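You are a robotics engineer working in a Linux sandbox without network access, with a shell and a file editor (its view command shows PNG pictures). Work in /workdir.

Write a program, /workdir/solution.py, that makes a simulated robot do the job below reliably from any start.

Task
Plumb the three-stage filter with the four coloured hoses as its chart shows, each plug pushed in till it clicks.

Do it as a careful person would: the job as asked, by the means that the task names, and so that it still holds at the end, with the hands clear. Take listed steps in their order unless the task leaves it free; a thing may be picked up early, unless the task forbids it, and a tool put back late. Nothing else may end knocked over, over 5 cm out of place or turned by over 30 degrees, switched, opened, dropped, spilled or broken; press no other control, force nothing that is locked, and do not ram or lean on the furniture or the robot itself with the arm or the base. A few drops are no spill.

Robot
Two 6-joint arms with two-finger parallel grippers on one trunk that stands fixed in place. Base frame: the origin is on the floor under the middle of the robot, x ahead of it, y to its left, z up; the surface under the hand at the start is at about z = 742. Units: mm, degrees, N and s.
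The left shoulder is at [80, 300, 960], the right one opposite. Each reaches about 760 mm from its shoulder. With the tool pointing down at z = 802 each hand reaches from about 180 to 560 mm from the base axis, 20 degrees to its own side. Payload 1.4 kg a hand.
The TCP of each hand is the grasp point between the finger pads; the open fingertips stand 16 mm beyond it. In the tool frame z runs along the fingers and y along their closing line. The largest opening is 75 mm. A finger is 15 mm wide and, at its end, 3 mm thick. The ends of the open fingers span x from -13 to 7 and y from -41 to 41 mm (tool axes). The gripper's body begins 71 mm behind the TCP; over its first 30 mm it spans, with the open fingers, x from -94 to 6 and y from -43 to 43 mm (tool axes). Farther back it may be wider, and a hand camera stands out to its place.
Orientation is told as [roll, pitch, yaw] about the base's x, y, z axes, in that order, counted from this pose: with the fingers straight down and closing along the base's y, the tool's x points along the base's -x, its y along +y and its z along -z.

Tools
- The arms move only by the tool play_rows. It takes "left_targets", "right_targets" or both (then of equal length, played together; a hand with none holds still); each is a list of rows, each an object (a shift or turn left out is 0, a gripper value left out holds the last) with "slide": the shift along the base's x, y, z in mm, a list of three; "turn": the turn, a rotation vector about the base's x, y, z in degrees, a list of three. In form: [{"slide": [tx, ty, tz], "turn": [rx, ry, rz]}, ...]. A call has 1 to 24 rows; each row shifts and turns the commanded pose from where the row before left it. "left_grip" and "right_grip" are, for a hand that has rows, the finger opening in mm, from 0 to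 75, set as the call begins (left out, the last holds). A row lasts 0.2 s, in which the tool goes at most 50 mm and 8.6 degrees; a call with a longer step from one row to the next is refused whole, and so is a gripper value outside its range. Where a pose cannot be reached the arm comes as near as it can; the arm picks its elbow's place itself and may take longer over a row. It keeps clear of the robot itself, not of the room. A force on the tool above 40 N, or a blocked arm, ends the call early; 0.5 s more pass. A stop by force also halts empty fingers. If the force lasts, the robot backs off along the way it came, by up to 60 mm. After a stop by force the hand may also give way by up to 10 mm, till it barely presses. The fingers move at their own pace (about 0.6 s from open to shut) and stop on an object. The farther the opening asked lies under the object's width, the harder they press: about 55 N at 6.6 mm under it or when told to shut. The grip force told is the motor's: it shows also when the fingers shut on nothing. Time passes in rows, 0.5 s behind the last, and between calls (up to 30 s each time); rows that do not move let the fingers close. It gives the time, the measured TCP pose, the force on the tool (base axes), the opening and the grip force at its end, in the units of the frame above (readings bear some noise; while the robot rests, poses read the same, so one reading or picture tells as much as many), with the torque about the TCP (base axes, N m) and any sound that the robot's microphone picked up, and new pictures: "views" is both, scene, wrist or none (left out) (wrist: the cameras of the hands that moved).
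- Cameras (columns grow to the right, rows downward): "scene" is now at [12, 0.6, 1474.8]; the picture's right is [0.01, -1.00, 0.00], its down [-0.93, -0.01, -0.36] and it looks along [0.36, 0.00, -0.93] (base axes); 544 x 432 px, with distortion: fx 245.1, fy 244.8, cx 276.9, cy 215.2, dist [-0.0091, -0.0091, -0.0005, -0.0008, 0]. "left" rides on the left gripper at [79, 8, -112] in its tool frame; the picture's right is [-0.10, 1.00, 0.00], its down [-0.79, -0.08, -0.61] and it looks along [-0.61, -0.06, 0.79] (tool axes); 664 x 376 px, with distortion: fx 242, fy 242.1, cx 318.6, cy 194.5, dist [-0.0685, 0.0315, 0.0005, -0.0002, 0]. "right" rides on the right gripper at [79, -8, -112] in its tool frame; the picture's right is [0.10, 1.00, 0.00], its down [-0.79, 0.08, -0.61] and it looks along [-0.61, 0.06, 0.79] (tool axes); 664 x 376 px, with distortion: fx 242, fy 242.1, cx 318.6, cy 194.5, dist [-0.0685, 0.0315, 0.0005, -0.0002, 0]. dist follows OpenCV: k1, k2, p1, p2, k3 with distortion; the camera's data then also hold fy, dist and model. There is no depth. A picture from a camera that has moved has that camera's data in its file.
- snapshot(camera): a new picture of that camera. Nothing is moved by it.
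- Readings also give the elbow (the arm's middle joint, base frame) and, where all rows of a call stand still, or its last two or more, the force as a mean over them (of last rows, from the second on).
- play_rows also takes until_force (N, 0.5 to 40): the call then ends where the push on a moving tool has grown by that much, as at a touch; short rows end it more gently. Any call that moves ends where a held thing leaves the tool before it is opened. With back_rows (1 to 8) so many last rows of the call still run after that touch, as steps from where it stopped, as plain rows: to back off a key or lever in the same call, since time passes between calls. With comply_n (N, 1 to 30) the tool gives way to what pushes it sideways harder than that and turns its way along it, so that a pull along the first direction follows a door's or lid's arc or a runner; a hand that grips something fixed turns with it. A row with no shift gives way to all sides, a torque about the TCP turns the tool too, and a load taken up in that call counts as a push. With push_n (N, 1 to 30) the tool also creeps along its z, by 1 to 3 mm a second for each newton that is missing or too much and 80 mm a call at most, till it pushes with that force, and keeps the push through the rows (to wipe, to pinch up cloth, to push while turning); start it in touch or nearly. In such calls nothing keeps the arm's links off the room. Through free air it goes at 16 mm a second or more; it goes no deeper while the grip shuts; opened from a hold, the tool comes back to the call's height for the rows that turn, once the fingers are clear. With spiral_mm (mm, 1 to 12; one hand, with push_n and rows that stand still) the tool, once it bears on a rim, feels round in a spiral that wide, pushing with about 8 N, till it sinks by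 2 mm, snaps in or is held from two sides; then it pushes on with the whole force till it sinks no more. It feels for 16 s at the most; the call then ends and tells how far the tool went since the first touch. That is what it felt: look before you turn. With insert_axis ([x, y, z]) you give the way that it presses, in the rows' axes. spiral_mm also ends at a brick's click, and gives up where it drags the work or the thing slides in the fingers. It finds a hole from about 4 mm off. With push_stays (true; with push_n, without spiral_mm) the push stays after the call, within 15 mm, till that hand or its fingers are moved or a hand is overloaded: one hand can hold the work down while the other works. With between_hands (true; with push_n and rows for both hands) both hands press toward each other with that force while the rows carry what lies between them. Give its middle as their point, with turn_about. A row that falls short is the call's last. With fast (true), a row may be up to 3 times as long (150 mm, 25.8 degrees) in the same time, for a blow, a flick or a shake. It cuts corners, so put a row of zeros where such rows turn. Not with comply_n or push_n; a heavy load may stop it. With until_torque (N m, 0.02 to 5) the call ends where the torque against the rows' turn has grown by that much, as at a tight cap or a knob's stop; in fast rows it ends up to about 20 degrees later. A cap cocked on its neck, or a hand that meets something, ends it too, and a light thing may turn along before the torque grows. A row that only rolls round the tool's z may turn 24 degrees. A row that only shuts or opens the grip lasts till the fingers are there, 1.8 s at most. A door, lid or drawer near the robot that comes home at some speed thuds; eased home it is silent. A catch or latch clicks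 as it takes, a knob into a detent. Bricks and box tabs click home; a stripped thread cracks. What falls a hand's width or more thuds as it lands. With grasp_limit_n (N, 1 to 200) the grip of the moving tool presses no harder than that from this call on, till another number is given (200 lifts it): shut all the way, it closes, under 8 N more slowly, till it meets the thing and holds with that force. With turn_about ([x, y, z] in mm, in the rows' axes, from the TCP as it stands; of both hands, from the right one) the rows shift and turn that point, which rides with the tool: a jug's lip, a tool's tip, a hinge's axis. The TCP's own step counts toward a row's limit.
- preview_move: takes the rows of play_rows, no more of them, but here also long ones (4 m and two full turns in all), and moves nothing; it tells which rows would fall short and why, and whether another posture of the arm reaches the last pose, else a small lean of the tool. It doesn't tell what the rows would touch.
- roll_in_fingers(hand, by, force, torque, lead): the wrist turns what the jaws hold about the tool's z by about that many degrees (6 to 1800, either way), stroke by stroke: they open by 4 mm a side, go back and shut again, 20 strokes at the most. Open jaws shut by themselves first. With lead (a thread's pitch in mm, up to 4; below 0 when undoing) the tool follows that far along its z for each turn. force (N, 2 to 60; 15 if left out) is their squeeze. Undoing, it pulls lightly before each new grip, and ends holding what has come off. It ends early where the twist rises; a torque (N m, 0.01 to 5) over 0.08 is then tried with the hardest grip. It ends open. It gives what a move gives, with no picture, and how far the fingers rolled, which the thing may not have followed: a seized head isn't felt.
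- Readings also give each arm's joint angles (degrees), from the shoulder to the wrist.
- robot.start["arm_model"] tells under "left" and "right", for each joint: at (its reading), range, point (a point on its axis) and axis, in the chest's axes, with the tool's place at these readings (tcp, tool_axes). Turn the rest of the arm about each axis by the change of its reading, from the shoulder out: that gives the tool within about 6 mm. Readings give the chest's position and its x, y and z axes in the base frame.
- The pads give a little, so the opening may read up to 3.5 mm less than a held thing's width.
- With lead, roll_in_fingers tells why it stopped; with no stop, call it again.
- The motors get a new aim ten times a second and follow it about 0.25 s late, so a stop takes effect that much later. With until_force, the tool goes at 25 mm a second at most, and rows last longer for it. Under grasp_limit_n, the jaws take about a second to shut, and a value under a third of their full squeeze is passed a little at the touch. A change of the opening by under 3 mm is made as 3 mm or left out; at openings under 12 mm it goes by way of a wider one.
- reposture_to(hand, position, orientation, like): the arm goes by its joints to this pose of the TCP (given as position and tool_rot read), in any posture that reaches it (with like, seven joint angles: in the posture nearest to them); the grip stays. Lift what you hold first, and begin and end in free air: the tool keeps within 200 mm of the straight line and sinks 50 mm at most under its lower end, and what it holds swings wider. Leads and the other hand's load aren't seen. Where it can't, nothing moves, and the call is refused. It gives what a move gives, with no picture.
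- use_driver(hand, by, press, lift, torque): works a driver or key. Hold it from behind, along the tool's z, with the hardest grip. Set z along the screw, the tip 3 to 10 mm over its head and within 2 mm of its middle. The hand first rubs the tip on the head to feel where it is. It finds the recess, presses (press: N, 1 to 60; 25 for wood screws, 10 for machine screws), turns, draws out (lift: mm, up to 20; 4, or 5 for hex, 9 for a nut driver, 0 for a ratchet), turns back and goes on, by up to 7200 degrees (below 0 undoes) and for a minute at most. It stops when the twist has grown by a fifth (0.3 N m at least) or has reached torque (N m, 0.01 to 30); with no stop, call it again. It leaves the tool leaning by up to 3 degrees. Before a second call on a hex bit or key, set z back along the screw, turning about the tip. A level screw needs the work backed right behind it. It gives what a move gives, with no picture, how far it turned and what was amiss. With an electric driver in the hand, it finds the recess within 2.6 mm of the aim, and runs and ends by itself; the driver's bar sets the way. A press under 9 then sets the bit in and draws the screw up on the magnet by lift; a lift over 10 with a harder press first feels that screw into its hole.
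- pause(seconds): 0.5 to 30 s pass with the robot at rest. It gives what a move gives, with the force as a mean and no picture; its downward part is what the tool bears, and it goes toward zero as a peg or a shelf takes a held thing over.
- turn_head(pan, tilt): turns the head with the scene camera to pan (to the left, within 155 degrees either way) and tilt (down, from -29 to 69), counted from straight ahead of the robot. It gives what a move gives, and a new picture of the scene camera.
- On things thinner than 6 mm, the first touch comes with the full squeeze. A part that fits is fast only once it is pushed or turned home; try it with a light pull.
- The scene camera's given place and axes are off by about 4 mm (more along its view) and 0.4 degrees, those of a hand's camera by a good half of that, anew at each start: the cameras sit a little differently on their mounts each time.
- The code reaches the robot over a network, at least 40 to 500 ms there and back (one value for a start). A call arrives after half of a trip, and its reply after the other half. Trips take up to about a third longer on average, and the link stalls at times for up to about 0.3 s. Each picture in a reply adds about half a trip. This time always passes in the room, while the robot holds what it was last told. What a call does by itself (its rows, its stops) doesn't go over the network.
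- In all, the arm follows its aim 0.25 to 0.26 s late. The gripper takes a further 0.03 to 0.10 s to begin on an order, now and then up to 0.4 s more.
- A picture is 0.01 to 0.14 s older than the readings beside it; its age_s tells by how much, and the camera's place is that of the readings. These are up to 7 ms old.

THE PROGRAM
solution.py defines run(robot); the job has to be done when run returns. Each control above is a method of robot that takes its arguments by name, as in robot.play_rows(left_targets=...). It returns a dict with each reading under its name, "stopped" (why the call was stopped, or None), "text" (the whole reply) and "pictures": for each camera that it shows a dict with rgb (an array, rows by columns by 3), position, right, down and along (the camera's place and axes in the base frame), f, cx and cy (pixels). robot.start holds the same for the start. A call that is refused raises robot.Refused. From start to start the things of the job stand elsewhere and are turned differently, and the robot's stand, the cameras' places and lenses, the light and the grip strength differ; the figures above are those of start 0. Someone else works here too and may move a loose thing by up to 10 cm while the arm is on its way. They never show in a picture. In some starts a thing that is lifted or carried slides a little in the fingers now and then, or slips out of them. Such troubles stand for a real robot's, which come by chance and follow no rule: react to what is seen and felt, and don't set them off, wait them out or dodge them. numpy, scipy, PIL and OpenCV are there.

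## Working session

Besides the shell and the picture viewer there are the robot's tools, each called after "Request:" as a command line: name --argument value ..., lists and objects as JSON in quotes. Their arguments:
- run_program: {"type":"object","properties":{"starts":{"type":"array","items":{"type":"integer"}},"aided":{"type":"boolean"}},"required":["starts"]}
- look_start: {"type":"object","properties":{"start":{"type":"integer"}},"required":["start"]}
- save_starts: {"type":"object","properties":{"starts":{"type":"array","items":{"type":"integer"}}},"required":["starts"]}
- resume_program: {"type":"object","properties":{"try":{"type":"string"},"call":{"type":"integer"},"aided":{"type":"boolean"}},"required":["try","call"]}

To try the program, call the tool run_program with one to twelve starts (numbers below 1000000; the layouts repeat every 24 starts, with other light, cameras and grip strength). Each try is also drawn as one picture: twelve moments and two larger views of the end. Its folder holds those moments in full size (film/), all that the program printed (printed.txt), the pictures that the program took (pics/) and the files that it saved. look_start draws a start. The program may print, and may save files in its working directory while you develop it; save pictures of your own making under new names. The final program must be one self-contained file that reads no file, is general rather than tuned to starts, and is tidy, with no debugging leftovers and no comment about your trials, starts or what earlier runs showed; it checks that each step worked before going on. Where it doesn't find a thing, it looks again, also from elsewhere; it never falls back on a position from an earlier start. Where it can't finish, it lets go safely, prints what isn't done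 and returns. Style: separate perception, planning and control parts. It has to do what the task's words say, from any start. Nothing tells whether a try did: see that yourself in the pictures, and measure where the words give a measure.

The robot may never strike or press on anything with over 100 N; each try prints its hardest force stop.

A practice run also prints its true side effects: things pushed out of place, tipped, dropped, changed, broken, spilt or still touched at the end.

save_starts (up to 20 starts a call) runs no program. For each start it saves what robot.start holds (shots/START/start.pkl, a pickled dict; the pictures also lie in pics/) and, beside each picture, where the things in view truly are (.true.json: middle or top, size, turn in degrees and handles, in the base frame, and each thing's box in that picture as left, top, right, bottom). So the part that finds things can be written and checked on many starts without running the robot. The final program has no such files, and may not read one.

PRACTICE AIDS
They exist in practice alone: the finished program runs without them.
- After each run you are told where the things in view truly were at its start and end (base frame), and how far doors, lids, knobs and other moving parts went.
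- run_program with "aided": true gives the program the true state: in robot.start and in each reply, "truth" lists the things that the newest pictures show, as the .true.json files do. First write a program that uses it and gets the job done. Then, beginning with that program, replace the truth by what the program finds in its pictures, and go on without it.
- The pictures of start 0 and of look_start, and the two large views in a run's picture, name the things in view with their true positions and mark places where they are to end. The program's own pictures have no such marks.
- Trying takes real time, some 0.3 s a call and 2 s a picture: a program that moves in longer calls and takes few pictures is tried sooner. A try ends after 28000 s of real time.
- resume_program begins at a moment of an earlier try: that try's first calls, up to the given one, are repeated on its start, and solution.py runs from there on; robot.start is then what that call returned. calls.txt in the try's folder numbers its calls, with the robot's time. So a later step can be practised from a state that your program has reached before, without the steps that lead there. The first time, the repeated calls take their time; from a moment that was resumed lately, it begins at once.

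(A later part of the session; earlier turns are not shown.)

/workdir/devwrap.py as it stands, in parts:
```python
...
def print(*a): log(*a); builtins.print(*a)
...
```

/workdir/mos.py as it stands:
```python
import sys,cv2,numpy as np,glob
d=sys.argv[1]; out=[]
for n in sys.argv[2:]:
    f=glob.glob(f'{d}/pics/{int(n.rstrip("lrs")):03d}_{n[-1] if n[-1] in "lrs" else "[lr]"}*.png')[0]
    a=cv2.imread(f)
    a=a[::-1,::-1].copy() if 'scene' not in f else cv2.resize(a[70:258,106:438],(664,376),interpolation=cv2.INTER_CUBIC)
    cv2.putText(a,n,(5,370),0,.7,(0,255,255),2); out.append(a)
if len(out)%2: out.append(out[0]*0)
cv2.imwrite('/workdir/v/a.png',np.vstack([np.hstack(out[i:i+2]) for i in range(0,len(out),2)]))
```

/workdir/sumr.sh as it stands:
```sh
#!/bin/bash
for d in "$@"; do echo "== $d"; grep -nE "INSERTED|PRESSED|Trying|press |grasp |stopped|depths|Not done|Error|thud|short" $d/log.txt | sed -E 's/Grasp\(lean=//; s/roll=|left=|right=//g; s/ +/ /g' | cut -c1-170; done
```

Request:
run_program --starts '[4822,4803,4810,4817,4821,4807,4815,4800,4818]'

```text
start 4822: the program ran to its end; ended at 556 s after 356 calls; force stops 0; side effects: none; picture: runs/033_start4822/film.png
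truly, at the start (base frame, mm): red hose middle [268.0, -78.0, 746.0]; red hose plug middle [355.0, -26.0, 749.0], turned 104.0 degrees; red hose plug middle [369.0, -84.0, 749.0], turned 104.0 degrees; yellow hose middle [285.0, 135.0, 746.0]; yellow hose plug middle [356.0, 207.0, 749.0], turned 118.0 degrees; yellow hose plug middle [384.0, 154.0, 749.0], turned 118.0 degrees; green hose middle [325.0, -179.0, 746.0]; green hose plug middle [418.0, -138.0, 749.0], turned 96.0 degrees; green hose plug middle [424.0, -198.0, 749.0], turned 96.0 degrees; blue hose middle [307.0, 41.0, 746.0]; blue hose plug middle [397.0, 87.0, 749.0], turned 100.0 degrees; blue hose plug middle [407.0, 28.0, 749.0], turned 100.0 degrees; scaled disc middle [365.0, -375.0, 750.0], turned -90.0 degrees; knurled nut middle [425.0, -505.0, 890.0], turned -90.0 degrees; spray guard middle [425.0, -505.0, 872.0], turned -90.0 degrees; black disc middle [425.0, -505.0, 868.0], turned -90.0 degrees
truly, at the end (base frame, mm): red hose middle [371.0, 167.0, 859.0]; red hose plug middle [466.0, 200.0, 870.0], turned 91.0 degrees; red hose plug middle [466.0, 137.0, 869.0], turned 90.0 degrees; yellow hose middle [370.0, 62.0, 859.0]; yellow hose plug middle [466.0, 93.0, 870.0], turned 90.0 degrees; yellow hose plug middle [466.0, 32.0, 869.0], turned 90.0 degrees; green hose middle [370.0, -43.0, 860.0]; green hose plug middle [466.0, -12.0, 870.0], turned 91.0 degrees; green hose plug middle [466.0, -73.0, 869.0], turned 90.0 degrees; blue hose middle [371.0, -148.0, 858.0]; blue hose plug middle [466.0, -117.0, 869.0], turned 90.0 degrees; blue hose plug middle [466.0, -180.0, 870.0], turned 90.0 degrees; knurled nut middle [425.0, -505.0, 890.0], turned -90.0 degrees; spray guard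 middle [425.0, -505.0, 872.0], turned -90.0 degrees; black disc middle [425.0, -505.0, 868.0], turned -90.0 degrees; scrap tray middle [335.0, -650.0, 756.0], turned -90.0 degrees

start 4803: the program ran to its end; ended at 801 s after 493 calls; force stops 3, the hardest at 40 N; side effects: none; picture: runs/033_start4803/film.png
truly, at the start (base frame, mm): red hose middle [297.0, -60.0, 746.0]; red hose plug middle [372.0, 7.0, 749.0], turned 115.0 degrees; red hose plug middle [397.0, -47.0, 749.0], turned 115.0 degrees; yellow hose middle [314.0, 170.0, 746.0]; yellow hose plug middle [381.0, 246.0, 749.0], turned 121.0 degrees; yellow hose plug middle [412.0, 195.0, 749.0], turned 121.0 degrees; green hose middle [324.0, -144.0, 746.0]; green hose plug middle [421.0, -115.0, 749.0], turned 90.0 degrees; green hose plug middle [421.0, -175.0, 749.0], turned 90.0 degrees; blue hose middle [294.0, 77.0, 746.0]; blue hose plug middle [377.0, 136.0, 749.0], turned 108.0 degrees; blue hose plug middle [395.0, 78.0, 749.0], turned 108.0 degrees; scaled disc middle [365.0, -325.0, 750.0], turned -90.0 degrees; knurled nut middle [425.0, -455.0, 890.0], turned -90.0 degrees; spray guard middle [425.0, -455.0, 872.0], turned -90.0 degrees; black disc middle [425.0, -455.0, 868.0], turned -90.0 degrees
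truly, at the end (base frame, mm): red hose middle [371.0, 218.0, 860.0]; red hose plug middle [466.0, 250.0, 870.0], turned 91.0 degrees; red hose plug middle [466.0, 187.0, 869.0], turned 90.0 degrees; yellow hose middle [370.0, 111.0, 857.0]; yellow hose plug middle [466.0, 143.0, 869.0], turned 90.0 degrees; yellow hose plug middle [466.0, 82.0, 870.0], turned 90.0 degrees; green hose middle [370.0, 8.0, 858.0]; green hose plug middle [466.0, 38.0, 869.0], turned 90.0 degrees; green hose plug middle [466.0, -23.0, 870.0], turned 90.0 degrees; blue hose middle [371.0, -97.0, 857.0]; blue hose plug middle [466.0, -67.0, 869.0], turned 90.0 degrees; blue hose plug middle [466.0, -130.0, 869.0], turned 91.0 degrees; knurled nut middle [425.0, -455.0, 890.0], turned -90.0 degrees; spray guard middle [425.0, -455.0, 872.0], turned -90.0 degrees; black disc middle [425.0, -455.0, 868.0], turned -90.0 degrees; scrap tray middle [335.0, -600.0, 756.0], turned -90.0 degrees
Trying again: the plug is no longer where it was seen.

start 4810: the program ran to its end; ended at 785 s after 425 calls; force stops 0; side effects: none; picture: runs/033_start4810/film.png
truly, at the start (base frame, mm): red hose middle [267.0, -44.0, 746.0]; red hose plug middle [368.0, -30.0, 749.0], turned 81.0 degrees; red hose plug middle [356.0, -89.0, 749.0], turned 81.0 degrees; yellow hose middle [289.0, 161.0, 746.0]; yellow hose plug middle [379.0, 207.0, 749.0], turned 99.0 degrees; yellow hose plug middle [389.0, 148.0, 749.0], turned 99.0 degrees; green hose middle [262.0, -186.0, 746.0]; green hose plug middle [356.0, -149.0, 749.0], turned 94.0 degrees; green hose plug middle [361.0, -208.0, 749.0], turned 94.0 degrees; blue hose middle [267.0, 36.0, 746.0]; blue hose plug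 middle [362.0, 69.0, 749.0], turned 91.0 degrees; blue hose plug middle [366.0, 9.0, 749.0], turned 91.0 degrees; scaled disc middle [365.0, -375.0, 750.0], turned -90.0 degrees; knurled nut middle [425.0, -505.0, 890.0], turned -90.0 degrees; spray guard middle [425.0, -505.0, 872.0], turned -90.0 degrees; black disc middle [425.0, -505.0, 868.0], turned -90.0 degrees
truly, at the end (base frame, mm): red hose middle [371.0, 168.0, 859.0]; red hose plug middle [466.0, 200.0, 870.0], turned 89.0 degrees; red hose plug middle [466.0, 137.0, 870.0], turned 90.0 degrees; yellow hose middle [370.0, 61.0, 861.0]; yellow hose plug middle [466.0, 93.0, 870.0], turned 91.0 degrees; yellow hose plug middle [466.0, 32.0, 869.0], turned 90.0 degrees; green hose middle [370.0, -43.0, 860.0]; green hose plug middle [466.0, -12.0, 870.0], turned 90.0 degrees; green hose plug middle [466.0, -73.0, 869.0], turned 90.0 degrees; blue hose middle [370.0, -150.0, 860.0]; blue hose plug middle [466.0, -117.0, 870.0], turned 90.0 degrees; blue hose plug middle [466.0, -180.0, 869.0], turned 90.0 degrees; knurled nut middle [425.0, -505.0, 890.0], turned -90.0 degrees; spray guard middle [425.0, -505.0, 872.0], turned -90.0 degrees; black disc middle [425.0, -505.0, 868.0], turned -90.0 degrees; scrap tray middle [335.0, -650.0, 756.0], turned -90.0 degrees

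start 4817: the program ran to its end; ended at 593 s after 377 calls; force stops 0; side effects: none; picture: runs/033_start4817/film.png
truly, at the start (base frame, mm): red hose middle [301.0, 72.0, 746.0]; red hose plug middle [402.0, 77.0, 749.0], turned 76.0 degrees; red hose plug middle [387.0, 19.0, 749.0], turned 76.0 degrees; yellow hose middle [294.0, 264.0, 746.0]; yellow hose plug middle [379.0, 318.0, 749.0], turned 105.0 degrees; yellow hose plug middle [395.0, 260.0, 749.0], turned 105.0 degrees; green hose middle [310.0, -57.0, 746.0]; green hose plug middle [409.0, -37.0, 749.0], turned 84.0 degrees; green hose plug middle [403.0, -97.0, 749.0], turned 84.0 degrees; blue hose middle [289.0, 166.0, 746.0]; blue hose plug middle [382.0, 205.0, 749.0], turned 95.0 degrees; blue hose plug middle [388.0, 145.0, 749.0], turned 95.0 degrees; knurled nut middle [425.0, -405.0, 890.0], turned -90.0 degrees; spray guard middle [425.0, -405.0, 872.0], turned -90.0 degrees; black disc middle [425.0, -405.0, 868.0], turned -90.0 degrees; scaled disc middle [365.0, -275.0, 750.0], turned -90.0 degrees
truly, at the end (base frame, mm): red hose middle [371.0, 268.0, 858.0]; red hose plug middle [466.0, 300.0, 869.0], turned 89.0 degrees; red hose plug middle [466.0, 237.0, 870.0], turned 90.0 degrees; yellow hose middle [370.0, 162.0, 860.0]; yellow hose plug middle [466.0, 193.0, 870.0], turned 90.0 degrees; yellow hose plug middle [466.0, 132.0, 869.0], turned 90.0 degrees; green hose middle [370.0, 57.0, 860.0]; green hose plug middle [466.0, 88.0, 870.0], turned 90.0 degrees; green hose plug middle [466.0, 27.0, 869.0], turned 90.0 degrees; blue hose middle [371.0, -48.0, 857.0]; blue hose plug middle [466.0, -17.0, 869.0], turned 90.0 degrees; blue hose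 plug middle [466.0, -80.0, 869.0], turned 90.0 degrees; knurled nut middle [425.0, -405.0, 890.0], turned -90.0 degrees; spray guard middle [425.0, -405.0, 872.0], turned -90.0 degrees; black disc middle [425.0, -405.0, 868.0], turned -90.0 degrees; scrap tray middle [335.0, -550.0, 756.0], turned -90.0 degrees

start 4821: the program ran to its end; ended at 878 s after 588 calls; force stops 1, the hardest at 40 N; side effects: none; picture: runs/033_start4821/film.png
truly, at the start (base frame, mm): red hose middle [266.0, -77.0, 746.0]; red hose plug middle [341.0, -10.0, 749.0], turned 114.0 degrees; red hose plug middle [366.0, -65.0, 749.0], turned 114.0 degrees; yellow hose middle [274.0, 225.0, 746.0]; yellow hose plug middle [373.0, 203.0, 749.0], turned 60.0 degrees; yellow hose plug middle [343.0, 151.0, 749.0], turned 60.0 degrees; green hose middle [345.0, -258.0, 746.0]; green hose plug middle [416.0, -186.0, 749.0], turned 118.0 degrees; green hose plug middle [444.0, -239.0, 749.0], turned 118.0 degrees; blue hose middle [308.0, 16.0, 746.0]; blue hose plug middle [378.0, 87.0, 749.0], turned 121.0 degrees; blue hose plug middle [409.0, 35.0, 749.0], turned 121.0 degrees; scaled disc middle [365.0, -375.0, 750.0], turned -90.0 degrees; knurled nut middle [425.0, -505.0, 890.0], turned -90.0 degrees; spray guard middle [425.0, -505.0, 872.0], turned -90.0 degrees; black disc middle [425.0, -505.0, 868.0], turned -90.0 degrees
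truly, at the end (base frame, mm): red hose middle [370.0, 168.0, 860.0]; red hose plug middle [466.0, 200.0, 870.0], turned 90.0 degrees; red hose plug middle [466.0, 137.0, 870.0], turned 90.0 degrees; yellow hose middle [370.0, 62.0, 859.0]; yellow hose plug middle [466.0, 93.0, 870.0], turned 90.0 degrees; yellow hose plug middle [466.0, 32.0, 870.0], turned 90.0 degrees; green hose middle [370.0, -43.0, 860.0]; green hose plug middle [466.0, -12.0, 870.0], turned 91.0 degrees; green hose plug middle [466.0, -73.0, 869.0], turned 90.0 degrees; blue hose middle [370.0, -145.0, 859.0]; blue hose plug middle [466.0, -117.0, 870.0], turned 91.0 degrees; blue hose plug middle [466.0, -180.0, 869.0], turned 90.0 degrees; knurled nut middle [425.0, -505.0, 890.0], turned -90.0 degrees; spray guard middle [425.0, -505.0, 872.0], turned -90.0 degrees; black disc middle [425.0, -505.0, 868.0], turned -90.0 degrees; scaled disc middle [365.0, -375.0, 750.0], turned -90.0 degrees
Trying again: the plug did not go into its port.

start 4807: the program ran to its end; ended at 598 s after 374 calls; force stops 0; side effects: none; picture: runs/033_start4807/film.png
truly, at the start (base frame, mm): red hose middle [288.0, -67.0, 746.0]; red hose plug middle [389.0, -73.0, 749.0], turned 69.0 degrees; red hose plug middle [368.0, -129.0, 749.0], turned 69.0 degrees; yellow hose middle [237.0, 117.0, 746.0]; yellow hose plug middle [326.0, 167.0, 749.0], turned 102.0 degrees; yellow hose plug middle [338.0, 108.0, 749.0], turned 102.0 degrees; green hose middle [324.0, -187.0, 746.0]; green hose plug middle [425.0, -178.0, 749.0], turned 78.0 degrees; green hose plug middle [412.0, -236.0, 749.0], turned 78.0 degrees; blue hose middle [299.0, 37.0, 746.0]; blue hose plug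 middle [400.0, 42.0, 749.0], turned 75.0 degrees; blue hose plug middle [385.0, -16.0, 749.0], turned 76.0 degrees; scaled disc middle [365.0, -425.0, 750.0], turned -90.0 degrees; spray guard middle [425.0, -555.0, 872.0], turned -90.0 degrees; short divider middle [615.0, 463.0, 771.0], turned 0.0 degrees; long divider middle [615.0, 497.0, 771.0], turned 0.0 degrees
truly, at the end (base frame, mm): red hose middle [370.0, 118.0, 860.0]; red hose plug middle [466.0, 150.0, 870.0], turned 90.0 degrees; red hose plug middle [466.0, 87.0, 869.0], turned 90.0 degrees; yellow hose middle [370.0, 11.0, 860.0]; yellow hose plug middle [466.0, 43.0, 870.0], turned 91.0 degrees; yellow hose plug middle [466.0, -18.0, 869.0], turned 90.0 degrees; green hose middle [370.0, -93.0, 860.0]; green hose plug middle [466.0, -62.0, 870.0], turned 91.0 degrees; green hose plug middle [466.0, -123.0, 870.0], turned 90.0 degrees; blue hose middle [371.0, -198.0, 858.0]; blue hose plug middle [466.0, -167.0, 870.0], turned 90.0 degrees; blue hose plug middle [466.0, -230.0, 869.0], turned 91.0 degrees; knurled nut middle [425.0, -555.0, 890.0], turned -90.0 degrees; spray guard middle [425.0, -555.0, 872.0], turned -90.0 degrees; black disc middle [425.0, -555.0, 868.0], turned -90.0 degrees; scaled disc middle [365.0, -425.0, 750.0], turned -90.0 degrees

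start 4815: the program ran to its end; ended at 614 s after 376 calls; force stops 2, the hardest at 40 N; side effects: none; picture: runs/033_start4815/film.png
truly, at the start (base frame, mm): red hose middle [306.0, -98.0, 746.0]; red hose plug middle [401.0, -62.0, 749.0], turned 94.0 degrees; red hose plug middle [404.0, -122.0, 749.0], turned 94.0 degrees; yellow hose middle [246.0, 139.0, 746.0]; yellow hose plug middle [347.0, 148.0, 749.0], turned 78.0 degrees; yellow hose plug middle [334.0, 90.0, 749.0], turned 78.0 degrees; green hose middle [286.0, -200.0, 746.0]; green hose plug middle [379.0, -161.0, 749.0], turned 96.0 degrees; green hose plug middle [385.0, -220.0, 749.0], turned 96.0 degrees; blue hose middle [278.0, 33.0, 746.0]; blue hose plug middle [379.0, 41.0, 749.0], turned 77.0 degrees; blue hose plug middle [366.0, -17.0, 749.0], turned 77.0 degrees; scaled disc middle [365.0, -425.0, 750.0], turned -90.0 degrees; spray guard middle [425.0, -555.0, 872.0], turned -90.0 degrees; short divider middle [615.0, 463.0, 771.0], turned 0.0 degrees; long divider middle [615.0, 497.0, 771.0], turned 0.0 degrees
truly, at the end (base frame, mm): red hose middle [370.0, 118.0, 859.0]; red hose plug middle [466.0, 150.0, 870.0], turned 90.0 degrees; red hose plug middle [466.0, 87.0, 870.0], turned 90.0 degrees; yellow hose middle [370.0, 12.0, 859.0]; yellow hose plug middle [466.0, 43.0, 870.0], turned 90.0 degrees; yellow hose plug middle [466.0, -18.0, 870.0], turned 90.0 degrees; green hose middle [369.0, -93.0, 859.0]; green hose plug middle [465.0, -62.0, 870.0], turned 90.0 degrees; green hose plug middle [465.0, -123.0, 869.0], turned 90.0 degrees; blue hose middle [370.0, -198.0, 860.0]; blue hose plug middle [466.0, -167.0, 869.0], turned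 90.0 degrees; blue hose plug middle [466.0, -230.0, 870.0], turned 90.0 degrees; knurled nut middle [425.0, -555.0, 890.0], turned -90.0 degrees; spray guard middle [425.0, -555.0, 872.0], turned -90.0 degrees; black disc middle [425.0, -555.0, 868.0], turned -90.0 degrees; scaled disc middle [365.0, -425.0, 750.0], turned -90.0 degrees

start 4800: the program ran to its end; ended at 1100 s after 656 calls; force stops 72, the hardest at 63 N; side effects: none; picture: runs/033_start4800/film.png
truly, at the start (base frame, mm): red hose middle [234.0, 62.0, 746.0]; red hose plug middle [328.0, 98.0, 749.0], turned 94.0 degrees; red hose plug middle [332.0, 38.0, 749.0], turned 94.0 degrees; yellow hose middle [274.0, 296.0, 748.0]; yellow hose plug middle [365.0, 332.0, 749.0], turned 95.0 degrees; yellow hose plug middle [370.0, 301.0, 750.0], turned 110.0 degrees; green hose middle [276.0, -59.0, 746.0]; green hose plug middle [372.0, -89.0, 749.0], turned 55.0 degrees; green hose plug middle [338.0, -138.0, 749.0], turned 55.0 degrees; blue hose middle [253.0, 236.0, 748.0]; blue hose plug middle [351.0, 223.0, 750.0], turned 65.0 degrees; blue hose plug middle [334.0, 176.0, 749.0], turned 70.0 degrees; knurled nut middle [375.0, -405.0, 890.0], turned -90.0 degrees; spray guard middle [375.0, -405.0, 872.0], turned -90.0 degrees; black disc middle [375.0, -405.0, 868.0], turned -90.0 degrees; scaled disc middle [315.0, -275.0, 750.0], turned -90.0 degrees
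truly, at the end (base frame, mm): red hose middle [320.0, 268.0, 858.0]; red hose plug middle [416.0, 300.0, 869.0], turned 89.0 degrees; red hose plug middle [416.0, 237.0, 869.0], turned 90.0 degrees; yellow hose middle [347.0, 146.0, 746.0]; yellow hose plug middle [428.0, 92.0, 754.0], turned 41.0 degrees; yellow hose plug middle [413.0, 79.0, 749.0], turned 62.0 degrees; green hose middle [338.0, 62.0, 758.0]; green hose plug middle [434.0, 50.0, 755.0], turned 35.0 degrees; green hose plug middle [420.0, 35.0, 753.0], turned 68.0 degrees; blue hose middle [321.0, -49.0, 857.0]; blue hose plug middle [416.0, -18.0, 870.0], turned 92.0 degrees; blue hose plug middle [416.0, -80.0, 869.0], turned 90.0 degrees; knurled nut middle [375.0, -405.0, 890.0], turned -90.0 degrees; spray guard middle [375.0, -405.0, 872.0], turned -90.0 degrees; black disc middle [375.0, -405.0, 868.0], turned -90.0 degrees; scrap tray middle [285.0, -550.0, 756.0], turned -90.0 degrees
Trying again: the plug is held too flat to be aimed.
Trying again: a finger came down on something.
Trying again: the hand met something.
Letting go: the hand met something.
Trying again: the other hand is in the way.
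Trying again: the other hand is in the way.
Trying again: the other hand is in the way.
Trying again: the other hand is in the way.
Trying again: the other hand is in the way.
Trying again: the other hand is in the way.
Trying again: the other hand is in the way.
Trying again: the other hand is in the way.
Trying again: the other hand is in the way.
Trying again: the other hand is in the way.
Trying again: the other hand is in the way.
Trying again: the other hand is in the way.
Trying again: the other hand is in the way.
Trying again: the other hand is in the way.
Trying again: the other hand is in the way.
Trying again: the other hand is in the way.
Trying again: the other hand is in the way.
Trying again: the other hand is in the way.
Trying again: the other hand is in the way.
Trying again: the other hand is in the way.
Trying again: the other hand is in the way.
Trying again: the other hand is in the way.
Trying again: the other hand is in the way.
Trying again: the other hand is in the way.
Trying again: the other hand is in the way.
Trying again: the other hand is in the way.
Trying again: the other hand is in the way.
Trying again: the hand met something.
Trying again: the hand met something.
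Trying again: the hand met something.
Trying again: the hand met something.
Trying again: the hand met something.
Trying again: the hand met something.
Trying again: the hand met something.
Trying again: the hand met something.
Trying again: the hand met something.
Trying again: the hand met something.
Trying again: the hand met something.
Trying again: the hand met something.
Trying again: the hand met something.
Trying again: the hand met something.
Trying again: the hand met something.
Trying again: a finger came down on something.
Trying again: the plug is no longer where it was seen.
Trying again: the plug is no longer where it was seen.
Trying again: the plug is no longer where it was seen.
Trying again: the plug is no longer where it was seen.
Trying again: the plug is no longer where it was seen.
Trying again: the plug is no longer where it was seen.
Not done: the yellow plug for port 3 from the left is not in.
Not done: the yellow plug for port 4 from the left is not in.

start 4818: the program ran to its end; ended at 620 s after 403 calls; force stops 0; side effects: none; picture: runs/033_start4818/film.png
truly, at the start (base frame, mm): red hose middle [280.0, -28.0, 746.0]; red hose plug middle [381.0, -21.0, 749.0], turned 76.0 degrees; red hose plug middle [367.0, -80.0, 749.0], turned 76.0 degrees; yellow hose middle [320.0, 249.0, 746.0]; yellow hose plug middle [421.0, 251.0, 749.0], turned 74.0 degrees; yellow hose plug middle [405.0, 194.0, 749.0], turned 74.0 degrees; green hose middle [295.0, -198.0, 746.0]; green hose plug middle [374.0, -134.0, 749.0], turned 112.0 degrees; green hose plug middle [396.0, -190.0, 749.0], turned 112.0 degrees; blue hose middle [283.0, 54.0, 746.0]; blue hose plug middle [376.0, 93.0, 749.0], turned 96.0 degrees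; blue hose plug middle [382.0, 34.0, 749.0], turned 96.0 degrees; scaled disc middle [365.0, -375.0, 750.0], turned -90.0 degrees; spray guard middle [425.0, -505.0, 872.0], turned -90.0 degrees; black disc middle [425.0, -505.0, 868.0], turned -90.0 degrees; short divider middle [615.0, 513.0, 771.0], turned 0.0 degrees
truly, at the end (base frame, mm): red hose middle [370.0, 169.0, 859.0]; red hose plug middle [466.0, 200.0, 870.0], turned 89.0 degrees; red hose plug middle [465.0, 137.0, 869.0], turned 90.0 degrees; yellow hose middle [370.0, 62.0, 859.0]; yellow hose plug middle [466.0, 93.0, 870.0], turned 90.0 degrees; yellow hose plug middle [466.0, 32.0, 869.0], turned 90.0 degrees; green hose middle [370.0, -43.0, 859.0]; green hose plug middle [466.0, -12.0, 870.0], turned 89.0 degrees; green hose plug middle [466.0, -73.0, 870.0], turned 90.0 degrees; blue hose middle [371.0, -148.0, 855.0]; blue hose plug middle [466.0, -117.0, 869.0], turned 90.0 degrees; blue hose plug middle [466.0, -180.0, 869.0], turned 90.0 degrees; knurled nut middle [425.0, -505.0, 890.0], turned -90.0 degrees; spray guard middle [425.0, -505.0, 872.0], turned -90.0 degrees; black disc middle [425.0, -505.0, 868.0], turned -90.0 degrees; scaled disc middle [365.0, -375.0, 750.0], turned -90.0 degrees
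Trying again: the plug is no longer where it was seen.
```

```bash
cd /workdir && cp keep/final_03.py solution.py && grep -nE "INSERTED|PRESSED|Trying|Letting|grasp |plan |depths|Not done|thud|stopped" runs/033_start4800/log.txt | sed -E 's/\(the readings.*//; s/Grasp\(lean=//; s/roll=|left=|right=//g; s/ +/ /g' | cut -c1-200 | head -90
```

```text
12: plan 2.26 [('red', 'left', 365, None), ('green', 'right', -52.5, None), ('blue', 'left', None, -1), ('green', 'left', None, 1), ('yellow', 'left', None, 1), ('red', 'left', None, 1)]
19: grasp 7.72 left [ -97.3 -12.4 -117.9] yaw 4.1 rise 1.5 sc 1.10 10, 0, 19.0, 19.0)
51: plan 1.23 [('green', 'right', -52.5, None), ('blue', 'left', None, -1), ('green', 'left', None, 1), ('yellow', 'left', None, 1), ('red', 'left', None, 1)]
59: grasp 0.0 right [ -86.2 -248. -119.5] yaw -34.3 rise 0.4 sc 1.07 35, 0, 19.0, 19.0)
90: plan 0.14 [('blue', 'left', None, -1), ('green', 'left', None, 1), ('yellow', 'left', None, 1), ('red', 'left', None, 1)]
96: grasp 0.0 left [ -74.8 113.7 -117.7] yaw -25.2 rise 3.2 sc 1.10 35, 0, 19.0, 19.0)
156: INSERTED 6 True
162: grasp 21.82 left [ -40.4 -209.2 -116.3] yaw -23.8 rise -20.2 sc 1.10 55, -30, 19.0, 10.0)
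180:Trying again: the plug is held too flat to be aimed.
192: depths {6: [13.9], 7: [0.0]}
201: grasp 0.76 right [ -88.3 -261.7 -116.1] yaw -56.0 rise -21.6 sc 0.94 35, -10, 19.0, 16.0)
255: INSERTED 7 True
264: plan 0.07 [('green', 'left', None, 1), ('yellow', 'left', None, 1), ('red', 'left', None, 1)]
270: grasp 4.59 left [ -58.8 -85.5 -119. ] yaw 9.4 rise 1.9 sc 1.08 35, 0, 19.0, 19.0)
281:Trying again: a finger came down on something.
285: depths {4: [0.0], 5: [0.0]}
294: plan 0.14 [('green', 'right', None, 1), ('yellow', 'left', None, 1), ('red', 'left', None, 1)]
301: grasp 5.45 right [ -58. -85.6 -119.6] yaw 8.6 rise -0.2 sc 1.08 35, 0, 19.0, 19.0)
353: INSERTED 5 True
359: grasp 2.83 left [-136.4 20. -112.5] yaw 59.5 rise -36.1 sc 1.00 35, 0, 19.0, 10.0)
475: INSERTED 4 True
484: plan 0.01 [('yellow', 'left', None, 1), ('red', 'left', None, 1)]
490: grasp 14.1 right [-113.9 120.9 -115.9] yaw 84.6 rise 8.5 sc 1.10 50, -10, 19.0, 16.0)
516:294 494.2 r 16 [409.1, 78.2, 957.9] [2.2, -63.2, -5.2] F [4.9, 1.1, -2.8] gap 14.5 55.0 stopped in row 12 (right hand): the force on the tool passed its limit at 44 N 
517:Trying again: the hand met something.
518:295 496.7 r 8 [403.6, 47.7, 955.4] [15.1, -63.3, -30.2] F [2.4, -4.4, -3.5] gap 14.5 55.5 stopped in row 8 (right hand): the force on the tool passed its limit at 40 N 
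519:Letting go: the hand met something.
521:297 499.1 r 3 [410.3, 35.9, 978.8] [10.9, -64.6, -29.1] F [9.9, -3.7, -11.4] gap 32.5 0.2 thud 
522:298 501.0 r 18 [425.2, -34.1, 994.4] [49.3, -53.5, -74.1] F [0.9, -1.7, -5.9] gap 32.5 0.1 stopped in row 6 (right hand): the force on the tool passed its limit at 50 N 
524:Trying again: the other hand is in the way.
525:300 503.9 r 15 [472.5, -107.9, 947.4] [42.8, -39.7, -72.3] F [-2.5, 2.2, -6.8] gap 32.5 0.0 stopped in row 4 (right hand): the force on the tool passed its limit at 52 N 
527:Trying again: the other hand is in the way.
528:302 506.6 r 15 [475.7, -116.4, 929.7] [45.1, -32.2, -74.3] F [-3.1, 5.2, -6.8] gap 32.5 0.0 stopped in row 4 (right hand): the force on the tool passed its limit at 55 N 
530:Trying again: the other hand is in the way.
531:304 509.2 r 15 [471.7, -119.9, 916.8] [43.8, -29.3, -72.9] F [-3.3, 5.8, -6.6] gap 32.5 0.0 stopped in row 4 (right hand): the force on the tool passed its limit at 55 N 
533:Trying again: the other hand is in the way.
534:306 511.8 r 15 [473.7, -118.5, 917.3] [44.9, -27.9, -74.6] F [-2.9, 4.9, -6.7] gap 32.5 0.1 stopped in row 4 (right hand): the force on the tool passed its limit at 54 N 
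536:Trying again: the other hand is in the way.
537:308 514.3 r 15 [477.0, -118.6, 919.2] [46.1, -26.4, -76.0] F [-1.9, 5.6, -6.6] gap 32.5 0.1 stopped in row 4 (right hand): the force on the tool passed its limit at 59 N 
539:Trying again: the other hand is in the way.
540:310 516.8 r 15 [476.4, -119.0, 916.6] [45.1, -25.8, -75.5] F [-2.1, 5.1, -6.3] gap 32.5 0.1 stopped in row 4 (right hand): the force on the tool passed its limit at 57 N 
542:Trying again: the other hand is in the way.
543:312 519.4 r 15 [472.8, -118.7, 912.5] [43.9, -25.3, -74.7] F [-2.3, 6.3, -6.1] gap 32.5 0.1 stopped in row 4 (right hand): the force on the tool passed its limit at 48 N 
545:Trying again: the other hand is in the way.
546:314 521.9 r 15 [476.4, -119.2, 914.9] [44.1, -25.1, -75.5] F [-3.1, 4.5, -5.7] gap 32.5 0.1 stopped in row 4 (right hand): the force on the tool passed its limit at 58 N 
548:Trying again: the other hand is in the way.
549:316 524.5 r 15 [476.7, -119.7, 915.8] [44.2, -24.6, -76.1] F [-2.0, 4.7, -4.8] gap 32.5 0.0 stopped in row 4 (right hand): the force on the tool passed its limit at 61 N 
551:Trying again: the other hand is in the way.
552:318 527.1 r 15 [473.9, -120.1, 911.7] [42.9, -24.8, -75.0] F [-2.1, 5.9, -4.6] gap 32.5 0.0 stopped in row 4 (right hand): the force on the tool passed its limit at 55 N 
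554:Trying again: the other hand is in the way.
555:320 529.6 r 15 [474.8, -120.9, 913.9] [43.6, -24.4, -76.2] F [-2.3, 5.4, -5.1] gap 32.5 0.0 stopped in row 4 (right hand): the force on the tool passed its limit at 59 N 
557:Trying again: the other hand is in the way.
558:322 532.1 r 15 [473.1, -121.8, 913.4] [42.5, -25.0, -75.7] F [-2.2, 5.4, -7.1] gap 32.5 0.0 stopped in row 4 (right hand): the force on the tool passed its limit at 57 N 
560:Trying again: the other hand is in the way.
561:324 534.7 r 15 [475.8, -122.5, 914.8] [43.5, -24.4, -76.8] F [-2.5, 5.2, -4.3] gap 32.5 0.0 stopped in row 4 (right hand): the force on the tool passed its limit at 60 N 
563:Trying again: the other hand is in the way.
564:326 537.2 r 14 [476.1, -122.2, 914.4] [42.4, -24.6, -76.2] F [-3.3, 5.0, -5.7] gap 32.5 0.1 stopped in row 4 (right hand): the force on the tool passed its limit at 58 N 
566:Trying again: the other hand is in the way.
567:328 539.7 r 14 [475.8, -123.4, 912.6] [41.8, -24.5, -76.0] F [-3.5, 5.0, -5.0] gap 32.5 0.1 stopped in row 4 (right hand): the force on the tool passed its limit at 58 N 
569:Trying again: the other hand is in the way.
570:330 542.3 r 15 [471.7, -123.6, 908.6] [40.4, -24.6, -75.0] F [-4.5, 4.0, -6.3] gap 32.5 0.1 stopped in row 4 (right hand): the force on the tool passed its limit at 51 N 
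572:Trying again: the other hand is in the way.
573:332 544.8 r 14 [476.7, -123.5, 914.0] [41.7, -24.1, -76.6] F [-2.7, 6.2, -5.8] gap 32.5 0.1 stopped in row 4 (right hand): the force on the tool passed its limit at 61 N 
575:Trying again: the other hand is in the way.
576:334 547.4 r 14 [471.6, -124.7, 908.7] [40.1, -24.5, -75.6] F [-2.7, 4.5, -4.5] gap 32.5 0.1 stopped in row 4 (right hand): the force on the tool passed its limit at 48 N 
578:Trying again: the other hand is in the way.
579:336 549.9 r 14 [474.6, -125.2, 911.6] [41.1, -24.2, -76.6] F [-3.0, 3.6, -5.9] gap 32.5 0.0 stopped in row 4 (right hand): the force on the tool passed its limit at 59 N 
581:Trying again: the other hand is in the way.
582:338 552.5 r 14 [469.1, -129.5, 907.3] [39.5, -24.7, -74.7] F [-1.9, 8.6, -8.3] gap 32.5 0.0 stopped in row 4 (right hand): the force on the tool passed its limit at 56 N 
584:Trying again: the other hand is in the way.
585:340 555.1 r 14 [468.7, -130.9, 904.8] [39.8, -24.3, -74.8] F [-2.3, 8.8, -9.1] gap 32.5 0.2 stopped in row 4 (right hand): the force on the tool passed its limit at 62 N 
587:Trying again: the other hand is in the way.
588:342 557.6 r 14 [470.6, -126.5, 907.4] [39.6, -24.1, -75.8] F [-3.4, 4.4, -5.1] gap 32.5 0.0 stopped in row 4 (right hand): the force on the tool passed its limit at 48 N 
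590:Trying again: the other hand is in the way.
591:344 560.2 r 14 [469.3, -129.0, 905.3] [38.6, -24.5, -74.5] F [-3.8, 4.4, -6.8] gap 32.5 0.1 stopped in row 4 (right hand): the force on the tool passed its limit at 56 N 
593:Trying again: the other hand is in the way.
594:346 562.8 r 14 [468.2, -132.3, 905.2] [38.5, -24.4, -74.3] F [-2.4, 11.6, -11.0] gap 32.5 0.1 stopped in row 4 (right hand): the force on the tool passed its limit at 56 N 
596:Trying again: the other hand is in the way.
597:348 565.3 r 14 [469.2, -128.0, 904.8] [38.3, -24.0, -75.2] F [-0.8, 6.4, -2.9] gap 32.5 0.2 stopped in row 4 (right hand): the force on the tool passed its limit at 48 N 
599:Trying again: the other hand is in the way.
600:350 568.0 r 15 [473.8, -127.1, 911.3] [39.1, -24.2, -75.7] F [-2.8, 5.0, -4.1] gap 32.5 0.0 stopped in row 5 (right hand): the force on the tool passed its limit at 60 N 
602:Trying again: the other hand is in the way.
603:352 570.8 r 15 [469.8, -140.8, 919.9] [36.4, -25.3, -73.8] F [-2.5, -0.4, -0.3] gap 32.5 0.1 stopped in row 5 (right hand): the force on the tool passed its limit at 51 N 
604:353 572.5 reposture_to thud
608: depths {2: [0.0], 3: [0.0]}
612: plan 9.44 [('yellow', 'left', None, 1), ('red', 'left', None, 1)]
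626: grasp 11.28 left [ -22.6 -25.7 -115.9] yaw -30.2 rise 13.0 sc 0.39 42, -10, 10.0, 11.5)
628:365 592.7 l 4 [396.8, 84.3, 875.2] [13.8, -66.6, -34.9] F [-3.6, 0.2, 5.0] gap 22.3 3.1 stopped in row 4 (left hand): the force on the tool passed its limit at 43 N 
629:Trying again: the hand met something.
633: depths {2: [0.0], 3: [0.0]}
```

View /workdir/runs/033_start4800/film.png

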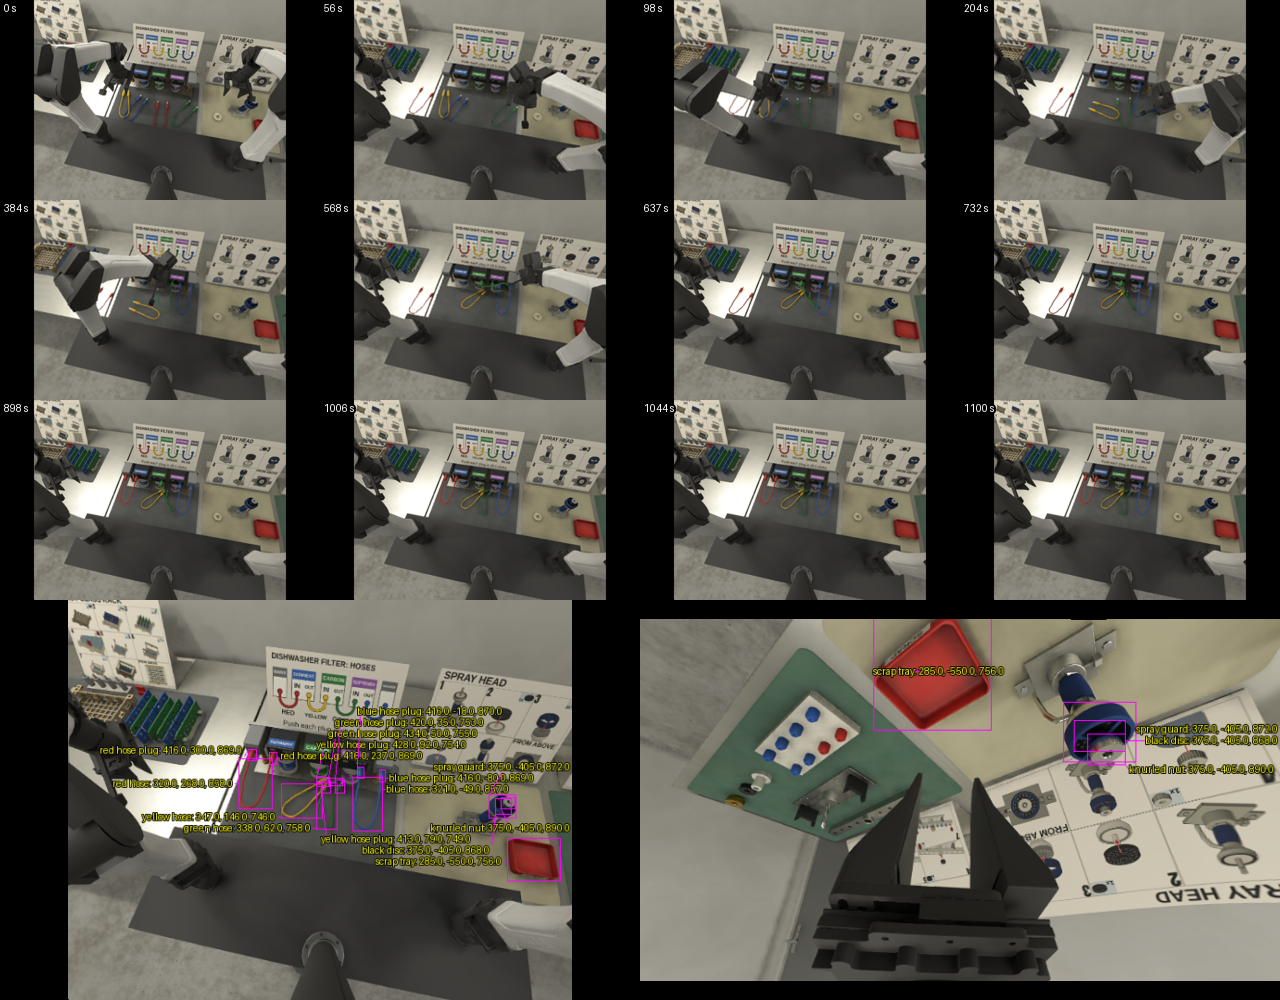

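```bash
cd /workdir && sed -n '476,523p' runs/033_start4800/log.txt | sed -E 's/\(the readings.*//; s/ +/ /g' | cut -c1-200; cat > snap.py <<'E'
import sys,glob,os
d=sys.argv[1]
calls=[int(l.split()[0]) for l in open(d+'/calls.txt') if 'snapshot' in l or 'turn_head' in l]
pics=[os.path.basename(f) for f in sorted(glob.glob(d+'/pics/*.png')) if not os.path.basename(f).startswith('000')]
lo,hi=int(sys.argv[2]),int(sys.argv[3])
print(' '.join(p[:3]+p[4] for c,p in zip(calls,pics) if lo<=c<=hi))
E
python snap.py runs/033_start4800 270 360; sed -n 97,200p src/55_plan.py
```

```text
272 459.5 l 14 [247.5, 506.8, 989.7] [-4.7, -23.8, 42.9] F [-1.2, -3.8, -4.0] gap 32.4 0.0 
273 None snapshot scene 
 places {'red': [-80.0, 342.0, -230.0, 378.0], 'yellow': [-136.0, 126.0, -171.0, -27.0]}
274 462.4 l 8 [240.4, 424.9, 930.1] [-4.7, 3.7, 1.3] F [-0.7, -0.4, -0.1] gap 74.9 0.1 
275 None snapshot left 
276 464.6 l 6 [233.7, 251.3, 932.3] [-4.4, 4.3, 0.0] F [-0.2, 0.6, 1.9] gap 74.9 0.1 
277 None snapshot left 
 crossings []
 plan 0.01 [('yellow', 'left', None, 1), ('red', 'left', None, 1)]
278 466.5 l 4 [254.4, 231.5, 933.4] [-4.8, -19.5, 2.5] F [2.0, -0.4, 1.1] gap 74.9 0.1 
279 None snapshot left 
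 look True 10 [10.6 12.6 -7.2] [ 3.6 1.5 -0.6]
 survey [318.1 237.4 753.6] yaw 84.3 rise 8.5 sc 1.10 [269.3 248.6 753.2] yaw 76.6 rise 5.4 sc 1.10
 room (np.float64(35.0), np.float64(35.0))
 grasp 14.1 right [-113.9 120.9 -115.9] yaw 84.6 rise 8.5 sc 1.10 Grasp(lean=50, roll=-10, left=19.0, right=16.0)
280 470.1 l 10 [248.0, 506.2, 983.6] [-3.9, -24.3, 42.0] F [-1.4, -3.4, -3.2] gap 74.9 0.0 
281 474.6 r 19 [274.3, 80.2, 928.6] [3.5, -19.7, -3.7] F [-1.4, -6.1, -2.4] gap 75.0 0.1 
282 None snapshot right 
 look True 12 [11.7 -6. -5.4] [-2.8 1.4 2.2]
 survey [270.6 247. 751.4] yaw 76.8 rise 5.3 sc 1.10
283 478.4 r 13 [303.1, 226.9, 939.8] [16.9, -59.6, 69.1] F [-2.7, -2.8, 0.2] gap 35.0 0.0 
284 479.9 r 4 [306.9, 229.3, 833.3] [17.3, -61.1, 68.9] F [1.0, 0.8, 2.8] gap 35.0 0.0 
285 481.6 r 5 [305.1, 214.6, 800.0] [18.8, -59.3, 68.0] F [-0.9, -2.8, 0.8] gap 35.0 0.0 
286 None snapshot right 
 look False 3 [11.7 -6. -5.4] [-2.8 1.4 2.2]
 hover [265.9 242.3 750.9] yaw 77.7 rise 4.6 sc 0.71 [313.6 224.6 748.8] yaw -96.8 rise -3.0 sc 0.66 [314.6 232.9 749.2] yaw 83.2 rise 2.9 sc 0.95
 off [ 4.1 -4.4 26.6] 6.31
287 484.1 r 5 [300.7, 220.2, 803.5] [15.4, -55.1, 69.3] F [1.6, 0.1, 0.1] gap 35.0 0.0 
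288 None snapshot right 
 look False 3 [11.7 -6. -5.4] [-2.8 1.4 2.2]
 hover [265.4 247.7 751. ] yaw 81.9 rise 0.9 sc 0.64 [314.7 235.6 749.7] yaw 82.5 rise 2.5 sc 0.96
 off [-0.2 -1.6 29.7] 6.35
289 487.1 r 9 [301.0, 222.5, 772.0] [15.7, -54.5, 68.0] F [0.0, -2.0, 1.5] gap 35.0 0.1 
 down [ 0.1 0.7 -1.8] 0.7
290 488.0 r 1 [301.1, 222.6, 772.5] [15.7, -54.6, 68.0] F [0.5, -0.4, 0.3] gap 35.0 0.2 
291 489.1 r 1 [301.1, 222.5, 772.5] [15.8, -54.5, 68.1] F [-0.4, -1.3, 0.1] gap 14.4 55.0 
292 490.6 r 4 [300.5, 220.4, 810.7] [16.0, -53.7, 67.9] F [1.9, 3.9, -2.0] gap 14.4 55.2 
293 None snapshot right 
 look True 4 [15.3 -4.3 -6.4] [-2.6 -0.6 2. ]
 held [-18.5 0.3 38.3] [-65.1 0.7 75.9] -0.43 [317.1 235.1 787.1] yaw 82.6 rise 2.9 sc 0.90 tip [-112. 140.9 -81.3]
294 494.2 r 16 [409.1, 78.2, 957.9] [2.2, -63.2, -5.2] F [4.9, 1.1, -2.8] gap 14.5 55.0 stopped in row 12 (right hand): the force on the tool passed its limit at 44 N 
Trying again: the hand met something.
295 496.7 r 8 [403.6, 47.7, 955.4] [15.1, -63.3, -30.2] F [2.4, -4.4, -3.5] gap 14.5 55.5 stopped in row 8 (right hand): the force on the tool passed its limit at 40 N 
Letting go: the hand met something.
296 497.9 r 1 [402.3, 45.5, 949.9] [11.1, -62.3, -26.2] F [2.9, -2.5, -3.1] gap 32.5 0.2 
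297 499.1 r 3 [410.3, 35.9, 978.8] [10.9, -64.6, -29.1] F [9.9, -3.7, -11.4] gap 32.5 0.2 thud 
298 501.0 r 18 [425.2, -34.1, 994.4] [49.3, -53.5, -74.1] F [0.9, -1.7, -5.9] gap 32.5 0.1 stopped in row 6 (right hand): the force on the tool passed its limit at 50 N 
299 502.4 reposture_to 
313s 315l 317l 319l 322r 326r 329r 334r 399l 401s 403l

PINCH = np.array([-1.0, 0.0, 9.0])              # tool axes: where a plug's axis should pass between the pads
LEAST_LEAN, BEST_LEAN, MOST_LEAN = 28, 35, 42   # of the fingers for putting a plug in, from square to it
FLAT_LEAN = 55                                  # for pressing a plug home, or taking it from close by the filter
OVER_LOOPS, CARRY_Z, CARRY_X = 55, 115, -72
CAMERA_BOX = np.array([(x, y, z) for x in (63, 95) for y in (-24, 24) for z in (-128, -96)] + [(0, 0, -120)], float)
FINGER_ROOT = np.array([(x, y, -44) for x in (-92, -40) for y in (0, 25)], float)
FILTER_BERTH = 18                               # how far the hand should keep from the filter's front


class Grasp(namedtuple('Grasp', 'lean roll left right')):
    """The hand's lean and roll against a plug, and how far to its left and right the open fingers stand."""

    @property
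    def opening(self):
        return self.left + self.right

    def pose(self, plug):
        """The hand's pose, raised as far as the table asks, and by how much it was raised."""
        frame = plug.frame()
        axes = frame.R @ hand_axes(0, self.lean, self.roll)
        pose = Pose(plug.at(GRASP_AT) - axes @ (PINCH + Y * (self.right - self.left) / 2), axes)
        up = np.cross(plug.direction, axes[:, 1])
        lowest = pose.out(np.vstack(gripper_parts(self.opening)))[:, 2].min()
        raised = max(0.0, min(TABLE_Z, plug.lowest()) + 1.5 - lowest) / up[2]
        return pose.moved(raised * up), raised


def pointing_in(x, y, z):
    """A plug that points toward the filter, with its tip at this place."""
    return Plug((x - TIP, y, z), X)


def trailing_plug(port, free):
    """How the loose end of a hose that hangs from this port lies at ease on its free side."""
    return Plug((-92, PORT_Y[port] + 135 * free, TABLE_Z + 12), heading(50 * free, -20))


def lean_of(held):
    """How far the fingers lean from square to the plug that they hold."""
    return np.degrees(np.arctan2(held.direction[2], -held.direction[0]))


def hand_for(held, plug):
    """The upright hand's pose that brings a held plug to where this plug is."""
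    axes = plug.frame().R @ hand_axes(0, lean_of(held))
    axes = turn(np.degrees(np.cross(axes @ held.direction, plug.direction))) @ axes
    return Pose(plug.centre - axes @ held.centre, axes)


def hose_line(one, other):
    """Points along a springy hose between two plugs, with the plugs themselves."""
    t = np.linspace(0, 1, 36)[:, None]
    a, b, c, d = one.at(REAR), one.at(REAR - 200), other.at(REAR - 200), other.at(REAR)
    line = (1 - t) ** 3 * a + 3 * t * (1 - t) ** 2 * b + 3 * t ** 2 * (1 - t) * c + t ** 3 * d
    return np.vstack([one.at(0), one.at(-11), line - 25 * np.sin(np.pi * t) ** 2 * Z, other.at(-11), other.at(0)])


def hand_points(opening):
    """Points that fill the gripper and its camera, in tool axes."""
    root = FINGER_ROOT + Y * opening / 2
    parts = gripper_parts(opening) + [root, root * (1, -1, 1), CAMERA_BOX]
    return np.array([a + t * (b - a) for part in parts for a, b in itertools.combinations(part, 2)
                     for t in (0, 0.25, 0.5, 0.75, 1)])


def grasp_cost(plug, grasp, points, hoses):
    """How awkward a grasp is; infinite where the hand would meet the filter or the table."""
    pose, raised = grasp.pose(plug)
    hand = pose.out(points)
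    facing = (np.abs(hand[:, 1]) < 240) & (hand[:, 2] < HEAD_TOP + 10)
    berth = -hand[facing, 0].max(initial=-FILTER_BERTH)
    if berth < 0 or raised > 7.5:
        return np.inf
    cost = ((grasp.lean - BEST_LEAN) / 9) ** 2 + (grasp.roll / 16) ** 2 + max(0.0, raised - 4.5) ** 2 / 4
    cost += ((FILTER_BERTH - berth) / 7) ** 2 + 6 * (grasp.lean > MOST_LEAN)
    cost += sum(max(0.0, 14 - width) for width in (grasp.left, grasp.right)) / 3
    hoses = hoses[np.linalg.norm(hoses - plug.at(REAR - 10), axis=1) > 45]
    if len(hoses):
        tree = cKDTree(hand)
        nearest = min(tree.query(hoses - Z * lift)[0].min() for lift in (0, 30, 60, 90))
        cost += (max(0.0, 20 - nearest) / 8) ** 2
    return cost


def grasps_for(plug, room, hoses):
    """The ways to take a plug, with their costs. room is the free distance on its left and right."""
    left, right = (float(np.clip((BODY_R + free - 5) / 2, 10, 19)) for free in room)
    points = hand_points(left + right)
    found = []
    for lean, roll in itertools.product((10, 20, 28, 35, 42, 50, FLAT_LEAN), (0, 10, -10, 20, -20, 30, -30)):
        grasp = Grasp(lean, roll, min(left, 19 - 0.3 * roll), min(right, 19 + 0.3 * roll))
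        found.append((grasp_cost(plug, grasp, points, hoses), grasp))
    return sorted(way for way in found if np.isfinite(way[0]))


def leftmost_first(plugs):
    """A hose's plugs in the order in which they lie as seen along their heading."""
    left = np.cross(Z, sum(plug.direction for plug in plugs))
    return sorted(plugs, key=lambda plug: -plug.centre @ left)
```

```bash
cd /workdir && rm -f v/a.png && python mos.py runs/033_start4800 $(python snap.py runs/033_start4800 276 358 | cut -d' ' -f1-8)
```

```text
(no output)
```

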